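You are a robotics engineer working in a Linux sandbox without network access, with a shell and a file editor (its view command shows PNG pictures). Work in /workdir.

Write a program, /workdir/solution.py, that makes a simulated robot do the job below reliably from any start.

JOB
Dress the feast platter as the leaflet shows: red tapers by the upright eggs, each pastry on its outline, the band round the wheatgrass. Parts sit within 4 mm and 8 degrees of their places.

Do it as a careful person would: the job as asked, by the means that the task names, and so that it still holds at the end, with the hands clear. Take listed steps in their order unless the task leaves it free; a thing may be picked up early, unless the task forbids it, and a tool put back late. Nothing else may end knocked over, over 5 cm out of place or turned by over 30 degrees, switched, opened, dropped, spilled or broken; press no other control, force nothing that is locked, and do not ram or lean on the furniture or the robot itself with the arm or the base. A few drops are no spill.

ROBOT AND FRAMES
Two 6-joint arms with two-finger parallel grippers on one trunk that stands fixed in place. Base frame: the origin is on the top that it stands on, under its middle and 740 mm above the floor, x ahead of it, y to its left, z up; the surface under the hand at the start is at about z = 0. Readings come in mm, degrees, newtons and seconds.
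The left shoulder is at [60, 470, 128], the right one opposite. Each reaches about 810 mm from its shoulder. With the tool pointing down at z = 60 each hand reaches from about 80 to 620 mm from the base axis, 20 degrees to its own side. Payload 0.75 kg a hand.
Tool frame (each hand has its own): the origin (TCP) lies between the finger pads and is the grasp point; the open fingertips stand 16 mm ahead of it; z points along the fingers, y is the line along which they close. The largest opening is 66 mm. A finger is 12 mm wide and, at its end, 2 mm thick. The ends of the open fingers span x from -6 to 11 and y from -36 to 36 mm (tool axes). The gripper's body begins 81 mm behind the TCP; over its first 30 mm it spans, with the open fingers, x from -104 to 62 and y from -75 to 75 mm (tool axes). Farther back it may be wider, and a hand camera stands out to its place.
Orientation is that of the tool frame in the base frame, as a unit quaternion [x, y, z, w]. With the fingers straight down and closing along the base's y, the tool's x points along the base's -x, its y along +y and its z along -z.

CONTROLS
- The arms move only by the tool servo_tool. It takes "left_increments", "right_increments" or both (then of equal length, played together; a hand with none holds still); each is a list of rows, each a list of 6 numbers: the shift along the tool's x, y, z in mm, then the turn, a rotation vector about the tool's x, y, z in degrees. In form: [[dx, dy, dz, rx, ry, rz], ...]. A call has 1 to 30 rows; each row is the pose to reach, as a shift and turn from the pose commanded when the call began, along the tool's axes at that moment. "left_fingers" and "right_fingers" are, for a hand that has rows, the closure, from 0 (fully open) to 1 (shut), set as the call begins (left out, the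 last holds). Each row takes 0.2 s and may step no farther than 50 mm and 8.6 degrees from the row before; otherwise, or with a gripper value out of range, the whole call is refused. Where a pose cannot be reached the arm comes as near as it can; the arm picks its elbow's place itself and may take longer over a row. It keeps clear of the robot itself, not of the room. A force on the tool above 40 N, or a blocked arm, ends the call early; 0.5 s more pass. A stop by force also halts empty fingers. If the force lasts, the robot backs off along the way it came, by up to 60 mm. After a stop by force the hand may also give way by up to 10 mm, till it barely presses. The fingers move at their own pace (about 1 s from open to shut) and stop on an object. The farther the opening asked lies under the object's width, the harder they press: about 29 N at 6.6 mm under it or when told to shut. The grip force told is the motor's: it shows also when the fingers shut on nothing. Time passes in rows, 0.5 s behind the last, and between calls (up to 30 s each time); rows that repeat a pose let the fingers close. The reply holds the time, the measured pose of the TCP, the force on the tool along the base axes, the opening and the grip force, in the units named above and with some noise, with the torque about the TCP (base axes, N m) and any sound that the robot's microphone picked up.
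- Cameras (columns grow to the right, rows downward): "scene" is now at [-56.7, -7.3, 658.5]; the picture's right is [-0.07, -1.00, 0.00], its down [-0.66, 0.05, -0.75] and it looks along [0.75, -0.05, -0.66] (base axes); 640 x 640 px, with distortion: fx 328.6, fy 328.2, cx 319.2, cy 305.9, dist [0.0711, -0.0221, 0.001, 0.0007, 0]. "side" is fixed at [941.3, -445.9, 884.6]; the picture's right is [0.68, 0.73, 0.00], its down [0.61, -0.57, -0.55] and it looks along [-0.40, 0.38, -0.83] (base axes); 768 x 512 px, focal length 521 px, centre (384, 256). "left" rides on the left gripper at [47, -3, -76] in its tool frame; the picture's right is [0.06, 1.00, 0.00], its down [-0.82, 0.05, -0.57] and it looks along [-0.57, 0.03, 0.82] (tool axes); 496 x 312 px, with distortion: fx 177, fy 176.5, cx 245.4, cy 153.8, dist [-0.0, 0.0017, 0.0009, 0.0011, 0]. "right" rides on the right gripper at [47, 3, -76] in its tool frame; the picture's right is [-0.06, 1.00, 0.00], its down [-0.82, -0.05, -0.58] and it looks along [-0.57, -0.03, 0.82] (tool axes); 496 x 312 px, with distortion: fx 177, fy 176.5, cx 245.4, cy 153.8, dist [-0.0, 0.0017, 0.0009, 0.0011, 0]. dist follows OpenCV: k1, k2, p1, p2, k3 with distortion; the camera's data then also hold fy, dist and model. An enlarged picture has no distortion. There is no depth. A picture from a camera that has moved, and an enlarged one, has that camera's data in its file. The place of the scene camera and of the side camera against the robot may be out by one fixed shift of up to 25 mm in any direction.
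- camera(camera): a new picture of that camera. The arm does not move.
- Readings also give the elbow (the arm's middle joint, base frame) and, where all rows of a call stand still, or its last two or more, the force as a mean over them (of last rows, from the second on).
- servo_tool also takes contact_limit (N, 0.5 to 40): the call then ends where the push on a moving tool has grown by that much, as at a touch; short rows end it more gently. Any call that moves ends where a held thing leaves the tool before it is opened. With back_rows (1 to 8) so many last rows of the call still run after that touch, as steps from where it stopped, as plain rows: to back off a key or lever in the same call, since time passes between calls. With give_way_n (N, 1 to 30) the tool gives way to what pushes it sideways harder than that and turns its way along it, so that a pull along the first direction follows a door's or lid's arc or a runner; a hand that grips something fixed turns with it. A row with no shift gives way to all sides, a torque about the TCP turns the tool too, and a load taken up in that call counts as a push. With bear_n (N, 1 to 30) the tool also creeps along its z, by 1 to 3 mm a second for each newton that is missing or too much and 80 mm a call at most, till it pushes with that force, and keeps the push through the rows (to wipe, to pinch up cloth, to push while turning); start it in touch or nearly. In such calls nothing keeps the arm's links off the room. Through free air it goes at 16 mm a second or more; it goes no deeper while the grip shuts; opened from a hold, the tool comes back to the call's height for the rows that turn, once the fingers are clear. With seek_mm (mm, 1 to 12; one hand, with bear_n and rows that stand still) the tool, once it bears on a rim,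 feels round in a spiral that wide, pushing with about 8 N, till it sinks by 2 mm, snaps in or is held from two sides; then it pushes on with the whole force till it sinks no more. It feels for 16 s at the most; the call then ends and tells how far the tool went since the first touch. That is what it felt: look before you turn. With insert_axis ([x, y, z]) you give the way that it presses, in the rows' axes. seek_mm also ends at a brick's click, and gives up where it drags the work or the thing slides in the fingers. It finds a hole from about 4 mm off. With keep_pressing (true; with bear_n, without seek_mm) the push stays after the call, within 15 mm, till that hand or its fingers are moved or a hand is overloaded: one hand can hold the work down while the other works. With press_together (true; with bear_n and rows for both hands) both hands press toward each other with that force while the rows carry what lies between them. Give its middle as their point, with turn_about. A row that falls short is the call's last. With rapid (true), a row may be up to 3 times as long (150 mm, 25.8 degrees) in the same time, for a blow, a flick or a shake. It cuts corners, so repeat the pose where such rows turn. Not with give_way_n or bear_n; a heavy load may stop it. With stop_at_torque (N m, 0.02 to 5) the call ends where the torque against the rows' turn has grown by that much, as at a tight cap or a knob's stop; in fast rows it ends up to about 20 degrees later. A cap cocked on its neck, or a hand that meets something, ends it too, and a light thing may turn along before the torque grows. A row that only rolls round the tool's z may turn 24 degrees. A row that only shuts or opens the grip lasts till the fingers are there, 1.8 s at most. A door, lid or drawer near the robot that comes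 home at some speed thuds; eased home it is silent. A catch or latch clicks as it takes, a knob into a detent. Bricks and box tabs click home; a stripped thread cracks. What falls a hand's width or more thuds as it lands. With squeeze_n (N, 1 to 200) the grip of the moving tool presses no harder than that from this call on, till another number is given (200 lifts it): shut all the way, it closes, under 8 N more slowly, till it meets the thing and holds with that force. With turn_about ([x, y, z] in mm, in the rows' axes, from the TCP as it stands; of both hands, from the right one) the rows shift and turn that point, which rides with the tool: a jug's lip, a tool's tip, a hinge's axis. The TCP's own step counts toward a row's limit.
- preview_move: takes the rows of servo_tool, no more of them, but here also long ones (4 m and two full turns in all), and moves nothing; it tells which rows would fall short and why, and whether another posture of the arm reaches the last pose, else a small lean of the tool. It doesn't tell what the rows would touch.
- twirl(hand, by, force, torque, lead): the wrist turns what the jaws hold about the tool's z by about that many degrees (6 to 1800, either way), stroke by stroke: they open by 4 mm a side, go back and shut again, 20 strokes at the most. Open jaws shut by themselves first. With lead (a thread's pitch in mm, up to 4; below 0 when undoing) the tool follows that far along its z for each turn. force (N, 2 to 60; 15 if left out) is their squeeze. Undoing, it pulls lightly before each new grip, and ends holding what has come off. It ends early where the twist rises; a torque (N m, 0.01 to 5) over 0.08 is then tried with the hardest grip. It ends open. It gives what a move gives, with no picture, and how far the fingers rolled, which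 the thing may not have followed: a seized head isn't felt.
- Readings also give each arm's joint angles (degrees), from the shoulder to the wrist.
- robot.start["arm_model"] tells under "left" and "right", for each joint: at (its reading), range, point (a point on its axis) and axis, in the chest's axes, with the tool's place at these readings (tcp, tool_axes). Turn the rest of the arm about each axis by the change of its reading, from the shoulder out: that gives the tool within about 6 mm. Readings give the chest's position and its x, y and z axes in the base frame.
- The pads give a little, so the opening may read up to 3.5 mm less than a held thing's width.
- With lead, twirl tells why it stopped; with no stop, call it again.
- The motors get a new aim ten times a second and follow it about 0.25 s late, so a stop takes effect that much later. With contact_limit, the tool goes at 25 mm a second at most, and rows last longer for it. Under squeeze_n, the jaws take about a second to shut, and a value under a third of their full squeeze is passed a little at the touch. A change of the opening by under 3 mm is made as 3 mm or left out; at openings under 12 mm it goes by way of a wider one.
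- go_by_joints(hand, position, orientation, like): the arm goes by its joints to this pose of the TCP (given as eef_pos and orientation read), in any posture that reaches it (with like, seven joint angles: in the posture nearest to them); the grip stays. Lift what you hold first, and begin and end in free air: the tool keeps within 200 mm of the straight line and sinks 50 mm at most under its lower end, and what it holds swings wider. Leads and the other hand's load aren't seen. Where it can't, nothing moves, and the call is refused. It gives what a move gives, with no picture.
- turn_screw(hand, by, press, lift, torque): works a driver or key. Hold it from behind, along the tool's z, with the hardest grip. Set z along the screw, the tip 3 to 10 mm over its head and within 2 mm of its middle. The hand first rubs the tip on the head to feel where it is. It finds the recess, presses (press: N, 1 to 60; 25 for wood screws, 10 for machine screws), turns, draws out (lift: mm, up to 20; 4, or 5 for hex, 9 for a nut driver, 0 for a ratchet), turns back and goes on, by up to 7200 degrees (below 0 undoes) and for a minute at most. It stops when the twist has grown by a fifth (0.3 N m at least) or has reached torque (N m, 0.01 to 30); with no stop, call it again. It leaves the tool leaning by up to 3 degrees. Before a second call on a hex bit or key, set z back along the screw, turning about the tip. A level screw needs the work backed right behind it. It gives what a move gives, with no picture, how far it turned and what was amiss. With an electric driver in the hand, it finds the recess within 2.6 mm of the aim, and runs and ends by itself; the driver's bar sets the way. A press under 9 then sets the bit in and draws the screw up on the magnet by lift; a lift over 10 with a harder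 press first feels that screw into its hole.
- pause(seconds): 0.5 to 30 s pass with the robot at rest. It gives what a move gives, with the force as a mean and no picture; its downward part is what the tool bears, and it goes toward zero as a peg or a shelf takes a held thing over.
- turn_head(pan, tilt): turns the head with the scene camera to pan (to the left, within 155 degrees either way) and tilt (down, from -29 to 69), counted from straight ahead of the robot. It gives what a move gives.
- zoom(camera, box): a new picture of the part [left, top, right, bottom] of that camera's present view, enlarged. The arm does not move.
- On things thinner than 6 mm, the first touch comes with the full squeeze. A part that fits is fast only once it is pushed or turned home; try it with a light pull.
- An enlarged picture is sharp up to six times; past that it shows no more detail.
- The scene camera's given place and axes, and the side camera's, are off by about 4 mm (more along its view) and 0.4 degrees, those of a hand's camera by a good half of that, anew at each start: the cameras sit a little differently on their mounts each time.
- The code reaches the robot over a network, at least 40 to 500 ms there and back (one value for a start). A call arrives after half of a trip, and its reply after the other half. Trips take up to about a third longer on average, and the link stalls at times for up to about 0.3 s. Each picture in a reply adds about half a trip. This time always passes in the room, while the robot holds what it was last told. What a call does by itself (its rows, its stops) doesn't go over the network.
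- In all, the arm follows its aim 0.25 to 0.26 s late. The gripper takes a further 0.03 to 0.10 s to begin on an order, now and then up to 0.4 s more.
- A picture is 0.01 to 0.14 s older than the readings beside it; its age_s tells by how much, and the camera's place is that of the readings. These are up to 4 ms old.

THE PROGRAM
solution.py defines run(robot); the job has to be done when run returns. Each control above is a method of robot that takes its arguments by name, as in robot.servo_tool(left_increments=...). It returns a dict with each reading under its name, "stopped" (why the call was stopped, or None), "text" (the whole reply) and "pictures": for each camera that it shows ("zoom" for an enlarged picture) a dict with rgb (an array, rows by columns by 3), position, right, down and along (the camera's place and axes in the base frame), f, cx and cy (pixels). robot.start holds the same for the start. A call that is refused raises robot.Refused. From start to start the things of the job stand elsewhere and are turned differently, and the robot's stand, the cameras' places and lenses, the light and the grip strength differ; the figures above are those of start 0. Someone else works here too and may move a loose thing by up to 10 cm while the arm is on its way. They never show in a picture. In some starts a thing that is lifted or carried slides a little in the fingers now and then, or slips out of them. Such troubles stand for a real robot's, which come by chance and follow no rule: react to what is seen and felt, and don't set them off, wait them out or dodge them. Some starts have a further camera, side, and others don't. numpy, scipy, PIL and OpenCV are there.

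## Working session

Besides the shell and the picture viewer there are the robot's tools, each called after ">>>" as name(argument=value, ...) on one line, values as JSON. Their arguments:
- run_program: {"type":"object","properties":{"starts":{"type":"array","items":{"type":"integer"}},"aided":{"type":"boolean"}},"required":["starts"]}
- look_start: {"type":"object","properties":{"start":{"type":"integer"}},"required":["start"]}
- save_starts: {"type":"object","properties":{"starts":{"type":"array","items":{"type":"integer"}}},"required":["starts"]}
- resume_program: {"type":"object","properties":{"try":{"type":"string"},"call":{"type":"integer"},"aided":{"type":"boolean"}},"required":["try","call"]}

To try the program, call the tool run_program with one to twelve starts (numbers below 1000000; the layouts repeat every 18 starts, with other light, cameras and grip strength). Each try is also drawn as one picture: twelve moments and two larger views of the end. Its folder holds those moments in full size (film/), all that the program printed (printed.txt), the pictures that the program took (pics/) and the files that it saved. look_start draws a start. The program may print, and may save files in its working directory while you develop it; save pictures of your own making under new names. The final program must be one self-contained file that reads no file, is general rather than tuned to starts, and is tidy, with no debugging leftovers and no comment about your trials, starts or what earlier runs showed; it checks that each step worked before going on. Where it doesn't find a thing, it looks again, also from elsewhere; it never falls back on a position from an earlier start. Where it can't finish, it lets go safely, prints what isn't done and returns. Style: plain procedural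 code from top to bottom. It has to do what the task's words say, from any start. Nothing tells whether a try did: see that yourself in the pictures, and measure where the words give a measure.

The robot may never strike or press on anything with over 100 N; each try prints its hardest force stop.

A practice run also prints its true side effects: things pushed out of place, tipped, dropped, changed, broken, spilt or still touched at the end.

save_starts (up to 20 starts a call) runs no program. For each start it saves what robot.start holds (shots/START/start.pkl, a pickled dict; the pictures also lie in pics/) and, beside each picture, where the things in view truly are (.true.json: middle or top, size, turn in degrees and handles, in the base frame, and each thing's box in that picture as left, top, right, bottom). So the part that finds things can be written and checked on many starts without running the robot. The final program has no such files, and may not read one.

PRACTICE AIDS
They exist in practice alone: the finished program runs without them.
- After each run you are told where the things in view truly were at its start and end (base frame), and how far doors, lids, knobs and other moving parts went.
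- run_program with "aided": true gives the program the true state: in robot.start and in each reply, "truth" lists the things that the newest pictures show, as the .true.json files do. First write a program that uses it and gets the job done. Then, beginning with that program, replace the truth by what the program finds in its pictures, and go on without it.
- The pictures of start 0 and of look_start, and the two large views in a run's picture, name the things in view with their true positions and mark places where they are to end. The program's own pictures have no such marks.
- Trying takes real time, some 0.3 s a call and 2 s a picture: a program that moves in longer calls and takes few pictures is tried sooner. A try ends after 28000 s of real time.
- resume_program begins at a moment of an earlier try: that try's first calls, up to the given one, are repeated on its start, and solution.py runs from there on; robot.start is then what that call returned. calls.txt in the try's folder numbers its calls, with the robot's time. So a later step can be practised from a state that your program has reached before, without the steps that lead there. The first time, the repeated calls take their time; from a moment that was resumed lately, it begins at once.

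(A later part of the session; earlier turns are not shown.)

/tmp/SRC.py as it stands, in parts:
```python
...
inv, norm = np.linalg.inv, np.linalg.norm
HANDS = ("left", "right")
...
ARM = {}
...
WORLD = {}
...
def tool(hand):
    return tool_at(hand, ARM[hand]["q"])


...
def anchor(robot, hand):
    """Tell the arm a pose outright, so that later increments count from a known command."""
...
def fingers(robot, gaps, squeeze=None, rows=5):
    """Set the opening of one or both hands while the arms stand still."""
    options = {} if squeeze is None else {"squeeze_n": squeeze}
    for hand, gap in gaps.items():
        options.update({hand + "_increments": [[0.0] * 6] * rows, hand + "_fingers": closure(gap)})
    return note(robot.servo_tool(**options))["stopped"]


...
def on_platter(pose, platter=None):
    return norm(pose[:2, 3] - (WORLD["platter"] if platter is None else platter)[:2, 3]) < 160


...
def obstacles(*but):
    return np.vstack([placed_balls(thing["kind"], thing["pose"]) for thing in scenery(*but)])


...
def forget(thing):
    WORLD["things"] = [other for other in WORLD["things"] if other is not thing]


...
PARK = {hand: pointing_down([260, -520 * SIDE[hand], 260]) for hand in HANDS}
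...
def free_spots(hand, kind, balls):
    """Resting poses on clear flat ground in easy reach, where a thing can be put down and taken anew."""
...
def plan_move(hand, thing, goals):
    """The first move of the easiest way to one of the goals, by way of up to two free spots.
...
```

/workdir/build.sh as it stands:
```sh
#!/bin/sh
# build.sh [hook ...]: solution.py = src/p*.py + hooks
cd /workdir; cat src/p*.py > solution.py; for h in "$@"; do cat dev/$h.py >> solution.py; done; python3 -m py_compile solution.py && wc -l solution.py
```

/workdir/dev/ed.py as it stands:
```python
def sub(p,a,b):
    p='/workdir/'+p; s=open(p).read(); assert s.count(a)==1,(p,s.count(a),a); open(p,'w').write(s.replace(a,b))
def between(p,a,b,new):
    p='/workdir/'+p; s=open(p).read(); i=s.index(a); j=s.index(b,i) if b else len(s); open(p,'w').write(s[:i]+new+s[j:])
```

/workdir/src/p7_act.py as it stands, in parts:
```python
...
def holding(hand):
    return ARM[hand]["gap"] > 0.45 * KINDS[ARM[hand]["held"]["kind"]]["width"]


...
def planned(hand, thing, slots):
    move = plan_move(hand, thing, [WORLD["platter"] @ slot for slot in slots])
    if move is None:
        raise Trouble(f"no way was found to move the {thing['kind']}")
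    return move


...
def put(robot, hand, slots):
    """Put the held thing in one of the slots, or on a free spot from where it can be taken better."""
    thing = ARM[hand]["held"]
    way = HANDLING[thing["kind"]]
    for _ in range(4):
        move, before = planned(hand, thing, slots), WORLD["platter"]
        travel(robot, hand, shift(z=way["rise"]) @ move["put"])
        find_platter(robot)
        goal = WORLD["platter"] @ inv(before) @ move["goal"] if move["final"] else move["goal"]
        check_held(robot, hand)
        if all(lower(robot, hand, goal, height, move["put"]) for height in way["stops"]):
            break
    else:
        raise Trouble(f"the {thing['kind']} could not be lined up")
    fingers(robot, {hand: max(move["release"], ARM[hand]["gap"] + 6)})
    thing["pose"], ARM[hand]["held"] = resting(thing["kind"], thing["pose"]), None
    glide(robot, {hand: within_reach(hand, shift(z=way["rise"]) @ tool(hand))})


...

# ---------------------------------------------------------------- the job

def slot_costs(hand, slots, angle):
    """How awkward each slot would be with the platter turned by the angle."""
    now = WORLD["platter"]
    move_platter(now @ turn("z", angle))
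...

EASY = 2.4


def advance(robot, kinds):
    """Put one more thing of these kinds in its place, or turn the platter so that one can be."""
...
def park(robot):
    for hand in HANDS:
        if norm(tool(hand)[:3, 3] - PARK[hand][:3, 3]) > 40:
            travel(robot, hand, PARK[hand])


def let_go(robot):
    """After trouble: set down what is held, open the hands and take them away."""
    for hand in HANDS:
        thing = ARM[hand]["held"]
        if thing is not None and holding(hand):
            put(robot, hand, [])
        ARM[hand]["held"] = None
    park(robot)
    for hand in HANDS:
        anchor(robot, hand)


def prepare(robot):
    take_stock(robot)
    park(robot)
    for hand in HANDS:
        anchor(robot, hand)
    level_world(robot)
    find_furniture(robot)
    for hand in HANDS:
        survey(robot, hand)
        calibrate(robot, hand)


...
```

```bash
cd /workdir && cat dev/hook_log.py dev/lib.py dev/ed.py dev/t_held.py dev/t_inspect.py dev/t_plan.py dev/hook_short.py
```

```text
import pickle,time,functools,traceback
np.set_printoptions(precision=1,suppress=True,linewidth=200)
_S=dict(calls=0,pics=0,truth=None,off=np.zeros(3),force=0,t=0)
_NAME={'wheatgrass pot':'pot','red band':'band','feast egg':'egg','saffron pakhlava':'pakhlava','red taper':'red taper','yellow taper':'yellow taper','copper feast platter':'platter'}
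_LOG=open('log.txt','w')
def log(*a): print('%4d/%3d %4.0fs'%(_S['calls'],_S['pics'],_S['t']),*a,file=_LOG,flush=True)
class _Robot:
    def __init__(s,r): s.r=r; s.start=r.start; s.Refused=r.Refused
    def __getattr__(s,n):
        def f(**k):
            if n=='servo_tool' and _S.get('dump'): pass
            rep=getattr(s.r,n)(**k); _S['calls']+=1; _S['pics']+=n=='zoom'
            if rep.get('truth'): _S['truth']=rep['truth']
            if 'time' in rep: _S['t']=rep['time']; _S['rep']={a:b for a,b in rep.items() if a not in('pictures','truth')}
            if rep.get('stopped'): log('STOPPED',rep['stopped'])
            if 'heard' in rep.get('text','') or 'sound' in rep.get('text',''): log('SOUND',[l for l in rep['text'].split('\n') if 'heard' in l or 'sound' in l])
            return rep
        return f
def _true(thing):
    if not _S['truth']: return ''
    c=[t for t in _S['truth'] if _NAME.get(t['name'],t['name'])==thing['kind']]
    m=middle_of(thing['kind'],thing['pose'])
    if not c: return ''
    t=min(c,key=lambda t:norm(np.array(t['centre'])+_S['off']-m)); e=m-np.array(t['centre'])-_S['off']
    return ' err %s tilt %.0f/%s'%(e,angle_between(thing['pose'][:3,2],[0,0,1]),t.get('tilt')) if norm(e)<40 else ''
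def _wrap(name,after=None,before=None):
    f=globals()[name]
    def g(*a,**k):
        pre=before(*a,**k) if before else None
        r=f(*a,**k)
        if after: after(r,pre,*a,**k)
        return r
    globals()[name]=g
def _lv(r,pre,robot):
    if robot.start.get('truth'): _S['off']=np.r_[WORLD['platter'][:2,3]-robot.start['truth'][0]['centre'][:2],0]
    log('platter',WORLD['platter'][:2,3],'off',_S['off'])
_wrap('level_world',_lv)
_wrap('calibrate',lambda r,p,robot,h:log('calibrated',h,ARM[h]['offsets']))
def _lean(T): return angle_between(T[:3,2],[0,0,-1])
_wrap('plan_move',lambda r,p,h,t,g:log(' plan',t['kind'],t['pose'][:3,3],'None' if r is None else ('lean %.0f %.0f open %s %s final %d'%(_lean(r['take']),_lean(r['put']),r['opening'],r['release'],r['final']),np.array(r['cost']).T.round(1).tolist())))
_wrap('inspect',lambda r,p,robot,h,t:log(' inspect',r,'change',to_row(inv(p)@t['pose']),_true(t)),lambda robot,h,t:t['pose'])
def _fh(r,p,robot,h):
    t=ARM[h]['held']; d=t['in_hand']@inv(p)
    log('  held',r,_S.pop('seen',''),'gap %.1f'%ARM[h]['gap'],'moved',middle_of(t['kind'],t['in_hand'])-middle_of(t['kind'],p),to_row(d)[3:],_true(t))
_wrap('find_held',_fh,lambda robot,h:(_S.pop('seen',0),ARM[h]['held']['in_hand'])[1])
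_wrap('merged',lambda r,p,k,s,*a:_S.update(seen=' '.join('%s%.2f/%.1f'%(x['view']['camera'][0],x['agreement'],x['visible']) for x in s)))
_wrap('fingers',lambda r,p,robot,g,*a,**k:log('  fingers',{h:(round(float(g[h]),1),ARM[h]['gap'],_S['rep'][h+'_finger_force']) for h in g}))
_wrap('settle',lambda r,p,robot,h,*a,**k:log('  settle',r,'n',_S['calls']-p,'F',np.array(_S['rep'][h+'_contact_force'])),lambda *a,**k:_S['calls'])
def _lo(r,p,robot,h,goal,height,exp):
    t=ARM[h]['held']; log('  lower',height,r,t['pose'][:3,3]-goal[:3,3]-[0,0,height],'%.1f deg'%misplacement(t['kind'],t['pose'],goal)[1])
_wrap('lower',_lo)
def _fp(r,p,robot,*a):
    d=to_row(inv(p)@WORLD['platter'])[[0,1,5]]
    if norm(d)>0.5: log('  platter moved',d)
_wrap('find_platter',_fp,lambda *a:WORLD['platter'])
def _st(r,p,robot,a,g):
    log(' stroke %.0f got %.1f centre'%(a,r),WORLD['platter'][:2,3]-p[:2,3],[(round(heading(apply(p@g[h],PAD)-p[:3,3])%360),round(_lean(g[h]))) for h in HANDS])
_wrap('stroke',_st,lambda *a:WORLD['platter'])
def _sv(r,p,robot,h):
    out=[]
    for t in WORLD['things']:
        if on_platter(t['pose']):
            d,a=min(misplacement(t['kind'],t['pose'],WORLD['platter']@s) for s in SLOTS[t['kind']]); out.append('%s %.1f/%.0f'%(t['kind'][:3],d,a))
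    log('survey missing',{k:missing(k) for k in LOOSE if missing(k)},'|',' '.join(out))
    _snap()
_wrap('survey',_sv)
def _snap():
    def bare(t): return {k:v for k,v in t.items() if k not in('view','edges')}
    pickle.dump(dict(ARM={h:dict(ARM[h],held=None) for h in HANDS},WORLD=dict(WORLD,things=[bare(t) for t in WORLD['things']]),LENS={k:dict(v,rgb=np.zeros(v['rgb'].shape[:2]+(0,))) for k,v in LENS.items()},off=_S['off']),open('state%04d.pkl'%_S['calls'],'wb'))
_wrap('advance',None,lambda robot,k:log('ADVANCE',k))
_wrap('let_go',None,lambda robot:log('LET GO',traceback.format_exc(limit=-2).strip().split('\n')[-1]))
def _pack(v):
    v=dict(v); g=LENS[v['camera']]['gain']; v['gain']=g; v['png']=cv2.imencode('.png',np.uint8(np.clip(np.round(v.pop('image')/g),0,255)),[cv2.IMWRITE_PNG_COMPRESSION,1])[1]; return v
_VIEWS=[]
_wrap('look',lambda r,p,*a,**k:_VIEWS.append(r))
def _record(name):
    f=globals()[name]
    def g(robot,*a,**k):
        def bare(t): return {k:(_pack(v) if k=='view' else v) for k,v in t.items() if k!='edges' and (k!='view' or any(t is x for x in a))}
        idx=lambda t:None if t is None else [i for i,x in enumerate(WORLD['things']) if x is t][0]
        d=pickle.dumps(dict(ARM={h:dict(ARM[h],held=idx(ARM[h]['held'])) for h in HANDS},WORLD=dict(WORLD,things=[bare(t) for t in WORLD['things']]),args=[('thing',idx(x)) if isinstance(x,dict) else x for x in a],off=_S['off']))
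        n=len(_VIEWS); c=_S['calls']
        try: return f(robot,*a,**k)
        finally:
            pickle.dump(dict(state=d,views=[_pack(v) for v in _VIEWS[n:]],truth=_S['truth'],name=name),open('rec%04d_%s.pkl'%(c,name),'wb'))
            if name!='find_platter': _VIEWS.clear()
    globals()[name]=g
for _n in ('find_held','inspect','survey','find_platter'): _record(_n)
_run=run
def run(robot):
    try: _run(_Robot(robot))
    except Exception: log(traceback.format_exc()); raise
    finally: log('END')
import sys,pickle,time,glob,json,os; sys.path[:0]=['/workdir/dev','/workdir']
import numpy as np
SRC=''.join(open(f).read() for f in sorted(glob.glob('/workdir/src/p*.py')))
exec(compile(SRC,'SRC','exec'))
open('/tmp/SRC.py','w').write(SRC)
from base import unpack
from mont import mont
np.set_printoptions(precision=2,suppress=True,linewidth=190)
class R: pass
DATA={0:'006_start0',1:'006_start1',**{s:'009_start%d'%s for s in (3,5,6,7,8,9,11,13,15,17)}}
def view_of(v):
    v=dict(v); v['image']=cv2.imdecode(v['png'],1).astype(np.float32)*v['gain']
    if 'arms' not in v: v['arms']=[FINGER_FACES@inv(v['tool']@np.diag([1,k,1,1])@shift(y=33)) for k in (1,-1)] if 'tool' in v else []
    return v
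def load(s):
    d=pickle.load(open('/workdir/runs/%s/data.pkl'%DATA[s],'rb'))
    for k,st in (('ARM',ARM),('WORLD',WORLD),('LENS',LENS)): st.clear(); st.update(d[k])
    d['scene']=[view_of(v) for v in d['scene']]; d['hand']=[(n,c,view_of(v)) for n,c,v in d['hand']]
    return d
def bgr(v,k=1): 
    im=np.uint8(np.clip(np.nan_to_num(v['image'] if isinstance(v,dict) else v),0,255))[...,::-1].copy()
    return im if k==1 else cv2.resize(im,None,fx=k,fy=k,interpolation=cv2.INTER_CUBIC)
def dots(im,px,k=1,col=(0,255,0),r=1):
    for p in np.asarray(px).reshape(-1,2):
        if np.all(np.abs(p)<5000): cv2.circle(im,tuple(np.int32((p*k-.5)*16)),int(r*16),col,-1,cv2.LINE_AA,4)
    return im
def show(v,things,centre,half=45,size=300,edges=None):
    c=np.array(centre,float); sc=v['f']/norm(c-v['pose'][:3,3]); k=size/(2*half*sc); p0=project(v,c)-half*sc
    im=cv2.warpAffine(bgr(v),np.array([[k,0,(.5-p0[0])*k-.5],[0,k,(.5-p0[1])*k-.5]]),(size,size),flags=cv2.INTER_CUBIC)
    for t in things:
        for p in KINDS[t['kind']]['parts'] or [part(KINDS[t['kind']]['body'],None,40)]: dots(im,outline(v,t['pose'],p,p['count'])[1]-p0,k,(255,255,0),.9)
    if edges: dots(im,edges['pixels'][edges['strength']>.3]-p0,k,(0,255,0),.7)
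    return im
def inview(v,c,m=20):
    p=project(v,np.array(c,float)); return np.all(p>m) and np.all(p<np.array(v['image'].shape[1::-1])-m) and apply(inv(v['pose']),c)[2]>30
def log(*a): pass
def furnish(d):
    global look
    keep=look; seq=iter([d['scene'][4],d['scene'][2],d['scene'][3]]*3); look=lambda *a,**k: next(seq)
    WORLD.update(fixed=[],things=[]); find_furniture(None); look=keep
    for h in HANDS: ARM[h]['held']=None
NAME={'wheatgrass pot':'pot','red band':'band','feast egg':'egg','saffron pakhlava':'pakhlava','red taper':'red taper','yellow taper':'yellow taper'}
def replay(path):
    """restore the state of a recorded call; look() then serves its views"""
    global look
    r=pickle.load(open(path,'rb')); d=pickle.loads(r['state'])
    ARM.clear(); ARM.update(d['ARM']); WORLD.clear(); WORLD.update(d['WORLD'])
    for t in WORLD['things']:
        if 'view' in t: t['view']=view_of(t['view'])
    for h in HANDS:
        if ARM[h]['held'] is not None: ARM[h]['held']=WORLD['things'][ARM[h]['held']]
    r['args']=[WORLD['things'][a[1]] if isinstance(a,tuple) else a for a in d['args']]; r['off']=d['off']
    r['views']=[view_of(v) for v in r['views']]; left=list(r['views'])
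    def look(robot,camera,points=None):
        c=[v for v in r['views'] if v['camera']==camera]
        if points is None or len(c)==1: return c[0]
        m=np.mean(points,0); return min(c,key=lambda v:norm(project(v,m)-np.array(v['image'].shape[1::-1])/2))
    return r
def truth_of(r,thing):
    c=[t for t in r['truth'] or [] if NAME.get(t['name'])==thing['kind']]; m=middle_of(thing['kind'],thing['pose'])
    return min(c,key=lambda t:norm(np.array(t['centre'])+r['off']-m)) if c else None
def sub(p,a,b):
    p='/workdir/'+p; s=open(p).read(); assert s.count(a)==1,(p,s.count(a),a); open(p,'w').write(s.replace(a,b))
def between(p,a,b,new):
    p='/workdir/'+p; s=open(p).read(); i=s.index(a); j=s.index(b,i) if b else len(s); open(p,'w').write(s[:i]+new+s[j:])
exec(open('/workdir/dev/lib.py').read())
_m=merged; info=['']
def merged(k,s,*a):
    info[0]=' '.join('%s%.2f/%.1f'%(x['view']['camera'][0],x['agreement'],x['visible']) for x in s); return _m(k,s,*a)
for run in sys.argv[1:]:
    last=None
    for p in sorted(glob.glob('runs/%s/rec*'%run)):
        if 'inspect' in p: last=None
        if 'held' not in p: continue
        r=replay(p); h=r['args'][0]; t=ARM[h]['held']
        if last is not None: t['in_hand']=last
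        else: first=t['in_hand']; n=0
        n+=1
        if n>7: continue
        t['pose']=tool(h)@t['in_hand']; info[0]=''; find_held(None,h); last=t['in_hand']; tr=truth_of(r,t); k=t['kind']
        print(p[-23:-14],k,info[0],'since pick',middle_of(k,last)-middle_of(k,first),to_row(last@inv(first))[3:],'' if tr is None else ('err',middle_of(k,t['pose'])-tr['centre']-r['off'],round(angle_between(t['pose'][:3,2],[0,0,1])),tr['tilt']))
exec(open('/workdir/dev/lib.py').read())
E={};OUT={};ims=[]
for s in DATA:
    d=load(s); furnish(d); P=WORLD['platter'].copy()
    look=lambda *a,**k:d['scene'][1]
    find_platter(None); print(s,to_row(inv(P)@WORLD['platter'])[[0,1,5]],end=' ')
    for kind in LOOSE:
        if kind=='shekerbura':
            for v in d['scene'][9:11]:
                c=at_height(v,np.array([320,320.]),15)
                if missing(kind): search(v,kind,[c[:2]+[x,y] for x in (-55,55) for y in (-55,55)],False)
        else:
            left=KINDS[kind]['hand']=='left'; search(d['scene'][2 if left else 3],kind,[(x,y*(1 if left else -1.15)) for x in (380,490,600,700) for y in (190,300,410)],False)
    print({k:missing(k) for k in LOOSE if missing(k)},end=' ')
    for n,c,v in d['hand']:
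        look=lambda *a,**k:v
        if n=='far': T=[t for t in WORLD['things'] if t['kind'] in PASTRIES and inview(v,t['pose'][:3,3],70)]
        else: T=[min([t for t in WORLD['things'] if t['kind']==NAME[n]],key=lambda t:norm(middle_of(t['kind'],t['pose'])-c))]
        for t in T:
            P0=t['pose']; ok=inspect(None,v['camera'],t); k=t['kind']
            if not ok: print('[fail',k,']',end=''); ims.append(show(v,[t],middle_of(k,P0),55,200)); continue
            if n=='far': E.setdefault(k+' change',[]).append(to_row(inv(P0)@t['pose'])); continue
            tr=min(d['truth'],key=lambda x:norm(np.array(x['centre'])+d['off']-c)); e=middle_of(k,t['pose'])-c; et=angle_between(t['pose'][:3,2],[0,0,1])-tr['tilt']
            E.setdefault(k,[]).append(np.r_[e,et])
            if norm(e[:2])>3 or abs(et)>5: print('[',k,e.round(1),'%.0f'%et,tr['tilt'],']',end='')
    print(); OUT[s]=dict(WORLD,things=[dict(kind=t['kind'],pose=t['pose']) for t in WORLD['things']])
for k in E: print(k,np.median(E[k],0),np.std(E[k],0))
pickle.dump(OUT,open('/workdir/dev/worlds.pkl','wb')); mont(ims,'/tmp/m.png',8,1)
exec(open('/workdir/dev/lib.py').read())
W=pickle.load(open('dev/worlds18.pkl','rb'))
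def setup(s):
    d=pickle.load(open('/workdir/runs/009_start3/data.pkl','rb')) if not ARM else None
    if d: ARM.update(d['ARM']); LENS.update(d['LENS'])
    import copy; WORLD.clear(); WORLD.update(copy.deepcopy(W[s]))
    for h in HANDS: ARM[h]['held']=None; ARM[h]['offsets']=np.zeros(6); ARM[h]['base']=np.eye(4); ARM[h]['q']=joints_for(h,PARK[h])
def lean(T): return angle_between(T[:3,2],[0,0,-1])
if __name__=='__main__':
  for s in map(int,sys.argv[1:]):
    setup(s); print('start',s)
    for kinds in STEPS:
        h=KINDS[kinds[0]]['hand']
        for n in range(20):
            sl=open_slots(kinds)
            if not sl: break
            balls=obstacles(); t0=time.time()
            es=[ease(h,k,WORLD['platter']@x,balls) for k,x in sl]
            if min(es)>4:
                k,x=sl[0]; a=heading(SHOULDER[h]-WORLD['platter'][:3,3])-heading((WORLD['platter']@x)[:3,3]-WORLD['platter'][:3,3])
                move_platter(WORLD['platter']@turn('z',a)); print('  turn',np.round(es,1)); continue
            kind=sl[np.argmin(es)][0]; goals=[WORLD['platter']@x for (k,x),e in zip(sl,es) if k==kind and e<=4]
            T=[t for t in WORLD['things'] if t['kind']==kind and not in_place(t)]
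            if not T: break
            t=min(T,key=lambda t:ease(h,kind,t['pose'],obstacles(t))); t1=time.time()
            p=plan_move(h,t,goals); t2=time.time()
            if p is None: print('  NO PLAN',kind,t['pose'][:3,3]); t['pose']=goals[0]; continue
            if len(p['cost'])>2 or sum(c[0] for c in p['cost'])+p['cost'][0][1]>5 or t2-t0>2: print('  ',kind,'d%.0f'%norm((t['pose'][:3,3]-SHOULDER[h])[:2]),'lean %.0f %.0f'%(lean(p['take']),lean(p['put'])),p['opening'],p['release'],np.array(p['cost']).T.round(1).tolist(),'%.1fs %.1fs'%(t1-t0,t2-t1))
            t['pose']=p['goal']
STEPS=STEPS[:3]
```

View /workdir/start0/pics/000_scene.png

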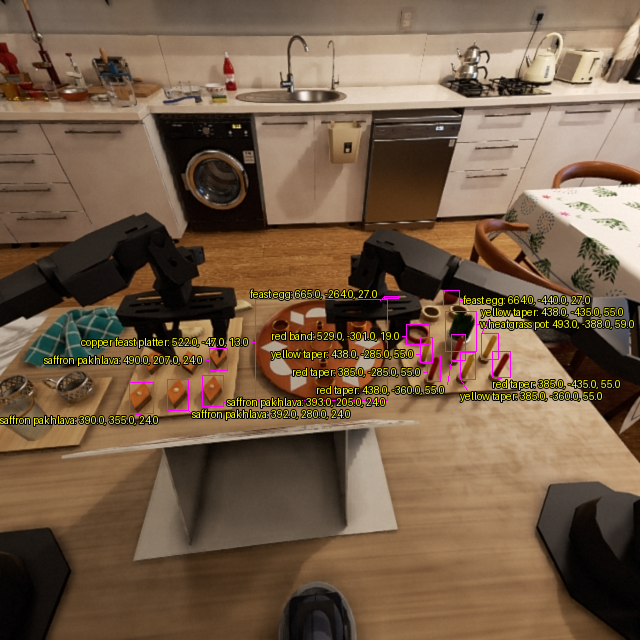

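```bash
cd /workdir && time python3 dev/t_inspect.py; ls runs; df -h /workdir | tail -1; du -sh runs
```

```text
0 [-0.09  0.03 -0.  ] {} [ red taper [ 2.9 -0.8 -1.6] 1 0 ]
1 [-0.1   0.04 -0.01] {} 
3 [-0.04 -0.04 -0.01] {} [fail shekerbura ]
5 [-0.08  0.02 -0.  ] {} [fail pot ][ egg [-3.3  1.   1.1] 3 101 ]
6 [-0.05  0.04 -0.  ] {} [fail shekerbura ][fail shekerbura ]
7 [-0.04  0.   -0.01] {} [fail shekerbura ]
8 [-0.02  0.01 -0.  ] {} [fail pot ][fail shekerbura ]
9 [-0.03  0.01 -0.  ] {'pakhlava': 1} [fail shekerbura ][fail shekerbura ]
11 [-0.07 -0.03  0.  ] {} [fail shekerbura ]
13 [0.03 0.04 0.  ] {} [fail shekerbura ]
15 [ 0.01  0.1  -0.01] {} 
17 [-0.    0.01 -0.  ] {} [fail shekerbura ]
pot [ 0.29  0.03 -5.02  0.52] [0.87 0.31 0.11 0.29]
band [ 0.57  0.23 -0.79  0.72] [0.94 0.3  0.18 0.38]
red taper [ 0.67  0.12 -1.7   0.48] [1.36 0.58 0.05 0.41]
yellow taper [ 0.55  0.12 -1.78  0.29] [0.98 0.48 0.06 0.38]
egg [ 0.02  0.21 -0.51  0.46] [1.12 0.49 0.63 0.7 ]
pakhlava [-0.21 -0.09 -3.85  0.67] [0.65 0.57 0.24 0.46]
shekerbura change [ 0.04  0.02  0.06  0.01  0.14 -0.03] [0.77 0.96 0.51 0.37 0.85 0.5 ]
pakhlava change [ 0.28 -0.12  0.03  0.08 -0.06 -0.02] [0.69 0.41 0.37 1.02 0.56 0.8 ]
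002_start2
003_start2
003_start3
003_start7
004_start2
004_start7
005_start2
006_start0
006_start1
007_start2
008_start4
009_start11
009_start13
009_start15
009_start17
009_start3
009_start5
009_start6
009_start7
009_start8
009_start9
010_start10
010_start12
010_start14
010_start16
010_start2
010_start4
011_start0
011_start1
012_start0
012_start1
/dev/vda        252G  2.7G   79G   4% /
1.2G	runs
real	1m22.670s
user	1m21.617s
sys	0m0.443s
```

```bash
cd /workdir && cat > /tmp/e.py <<'EOF'
exec(open('/workdir/dev/ed.py').read())
sub('src/p7_act.py','''    move = plan_move(hand, thing, [WORLD["platter"] @ slot for slot in slots])
''','''    goals = [WORLD["platter"] @ slot for slot in slots] or free_spots(hand, thing["kind"], obstacles(thing))
    move = plan_move(hand, thing, goals)
''')
sub('src/p7_act.py','''if move["final"] else move["goal"]''','''if on_platter(move["goal"]) else move["goal"]''')
sub('src/p7_act.py','''EASY = 2.4


''','')
sub('src/p7_act.py','''# ---------------------------------------------------------------- the job
''','''# ---------------------------------------------------------------- the job

EASY = 2.4

''')
between('src/p7_act.py','def let_go(robot):','def prepare','''def let_go(robot):
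    """After trouble: set down what is held, open the hands and take them away."""
    for hand in HANDS:
        thing = ARM[hand]["held"]
        if thing is not None and holding(hand):
            put(robot, hand, [])
        elif thing is not None:
            forget(thing)
        ARM[hand]["held"] = None
        if norm(tool(hand)[:3, 3] - PARK[hand][:3, 3]) > 40:
            fingers(robot, {hand: min(66, ARM[hand]["gap"] + 8)})
    park(robot)
    for hand in HANDS:
        anchor(robot, hand)


''')
EOF
python3 /tmp/e.py && ./build.sh hook_log
```

```text
1904 solution.py
```

>>> run_program(starts=[0], aided=true)

```text
start 0: the program ran to its end; ended at 849 s after 678 calls; force stops 0; side effects: feast taper1 is still touched; picture: runs/013_start0/film.png
truly, at the start (base frame, mm): copper feast platter middle [522.0, -47.0, 13.0], turned 89.0 degrees; wheatgrass pot middle [493.0, -388.0, 59.0], turned -92.0 degrees; red band middle [529.0, -301.0, 19.0], turned 31.0 degrees; red taper middle [385.0, -435.0, 55.0], turned 90.0 degrees; red taper middle [385.0, -285.0, 55.0], turned 90.0 degrees; red taper middle [438.0, -360.0, 55.0], turned 90.0 degrees; yellow taper middle [385.0, -360.0, 55.0], turned 90.0 degrees; yellow taper middle [438.0, -435.0, 55.0], turned 90.0 degrees; yellow taper middle [438.0, -285.0, 55.0], turned 90.0 degrees; feast egg middle [664.0, -440.0, 27.0], turned 16.0 degrees; feast egg middle [697.0, -354.0, 19.0], turned -104.0 degrees; feast egg middle [665.0, -264.0, 27.0], turned -50.0 degrees; saffron pakhlava middle [393.0, 205.0, 24.0], turned -179.0 degrees; saffron pakhlava middle [392.0, 280.0, 24.0], turned -179.0 degrees; saffron pakhlava middle [390.0, 355.0, 24.0], turned -179.0 degrees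; saffron pakhlava middle [490.0, 207.0, 24.0], turned -179.0 degrees
truly, at the end (base frame, mm): copper feast platter middle [522.0, -46.0, 13.0], turned 89.0 degrees; wheatgrass pot middle [522.0, -46.0, 54.0], turned -135.0 degrees; red band middle [520.0, -47.0, 50.0], turned -53.0 degrees; red taper middle [484.0, -534.0, 45.0], turned 28.0 degrees; red taper middle [461.0, -46.0, 75.0], turned 55.0 degrees; red taper middle [421.0, -17.0, 11.0], turned -164.0 degrees; yellow taper middle [385.0, -360.0, 55.0], turned 90.0 degrees; yellow taper middle [438.0, -435.0, 55.0], turned 90.0 degrees; yellow taper middle [489.0, -101.0, 50.0], turned 8.0 degrees; feast egg middle [664.0, -440.0, 27.0], turned 16.0 degrees; feast egg middle [697.0, -354.0, 19.0], turned -104.0 degrees; feast egg middle [665.0, -264.0, 27.0], turned -50.0 degrees; saffron pakhlava middle [393.0, 205.0, 24.0], turned -179.0 degrees; saffron pakhlava middle [392.0, 280.0, 24.0], turned -179.0 degrees; saffron pakhlava middle [390.0, 355.0, 24.0], turned -179.0 degrees; saffron pakhlava middle [490.0, 207.0, 24.0], turned -179.0 degrees
the red taper could not be lined up
the red taper could not be lined up
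the red taper could not be lined up
the red taper could not be lined up
```

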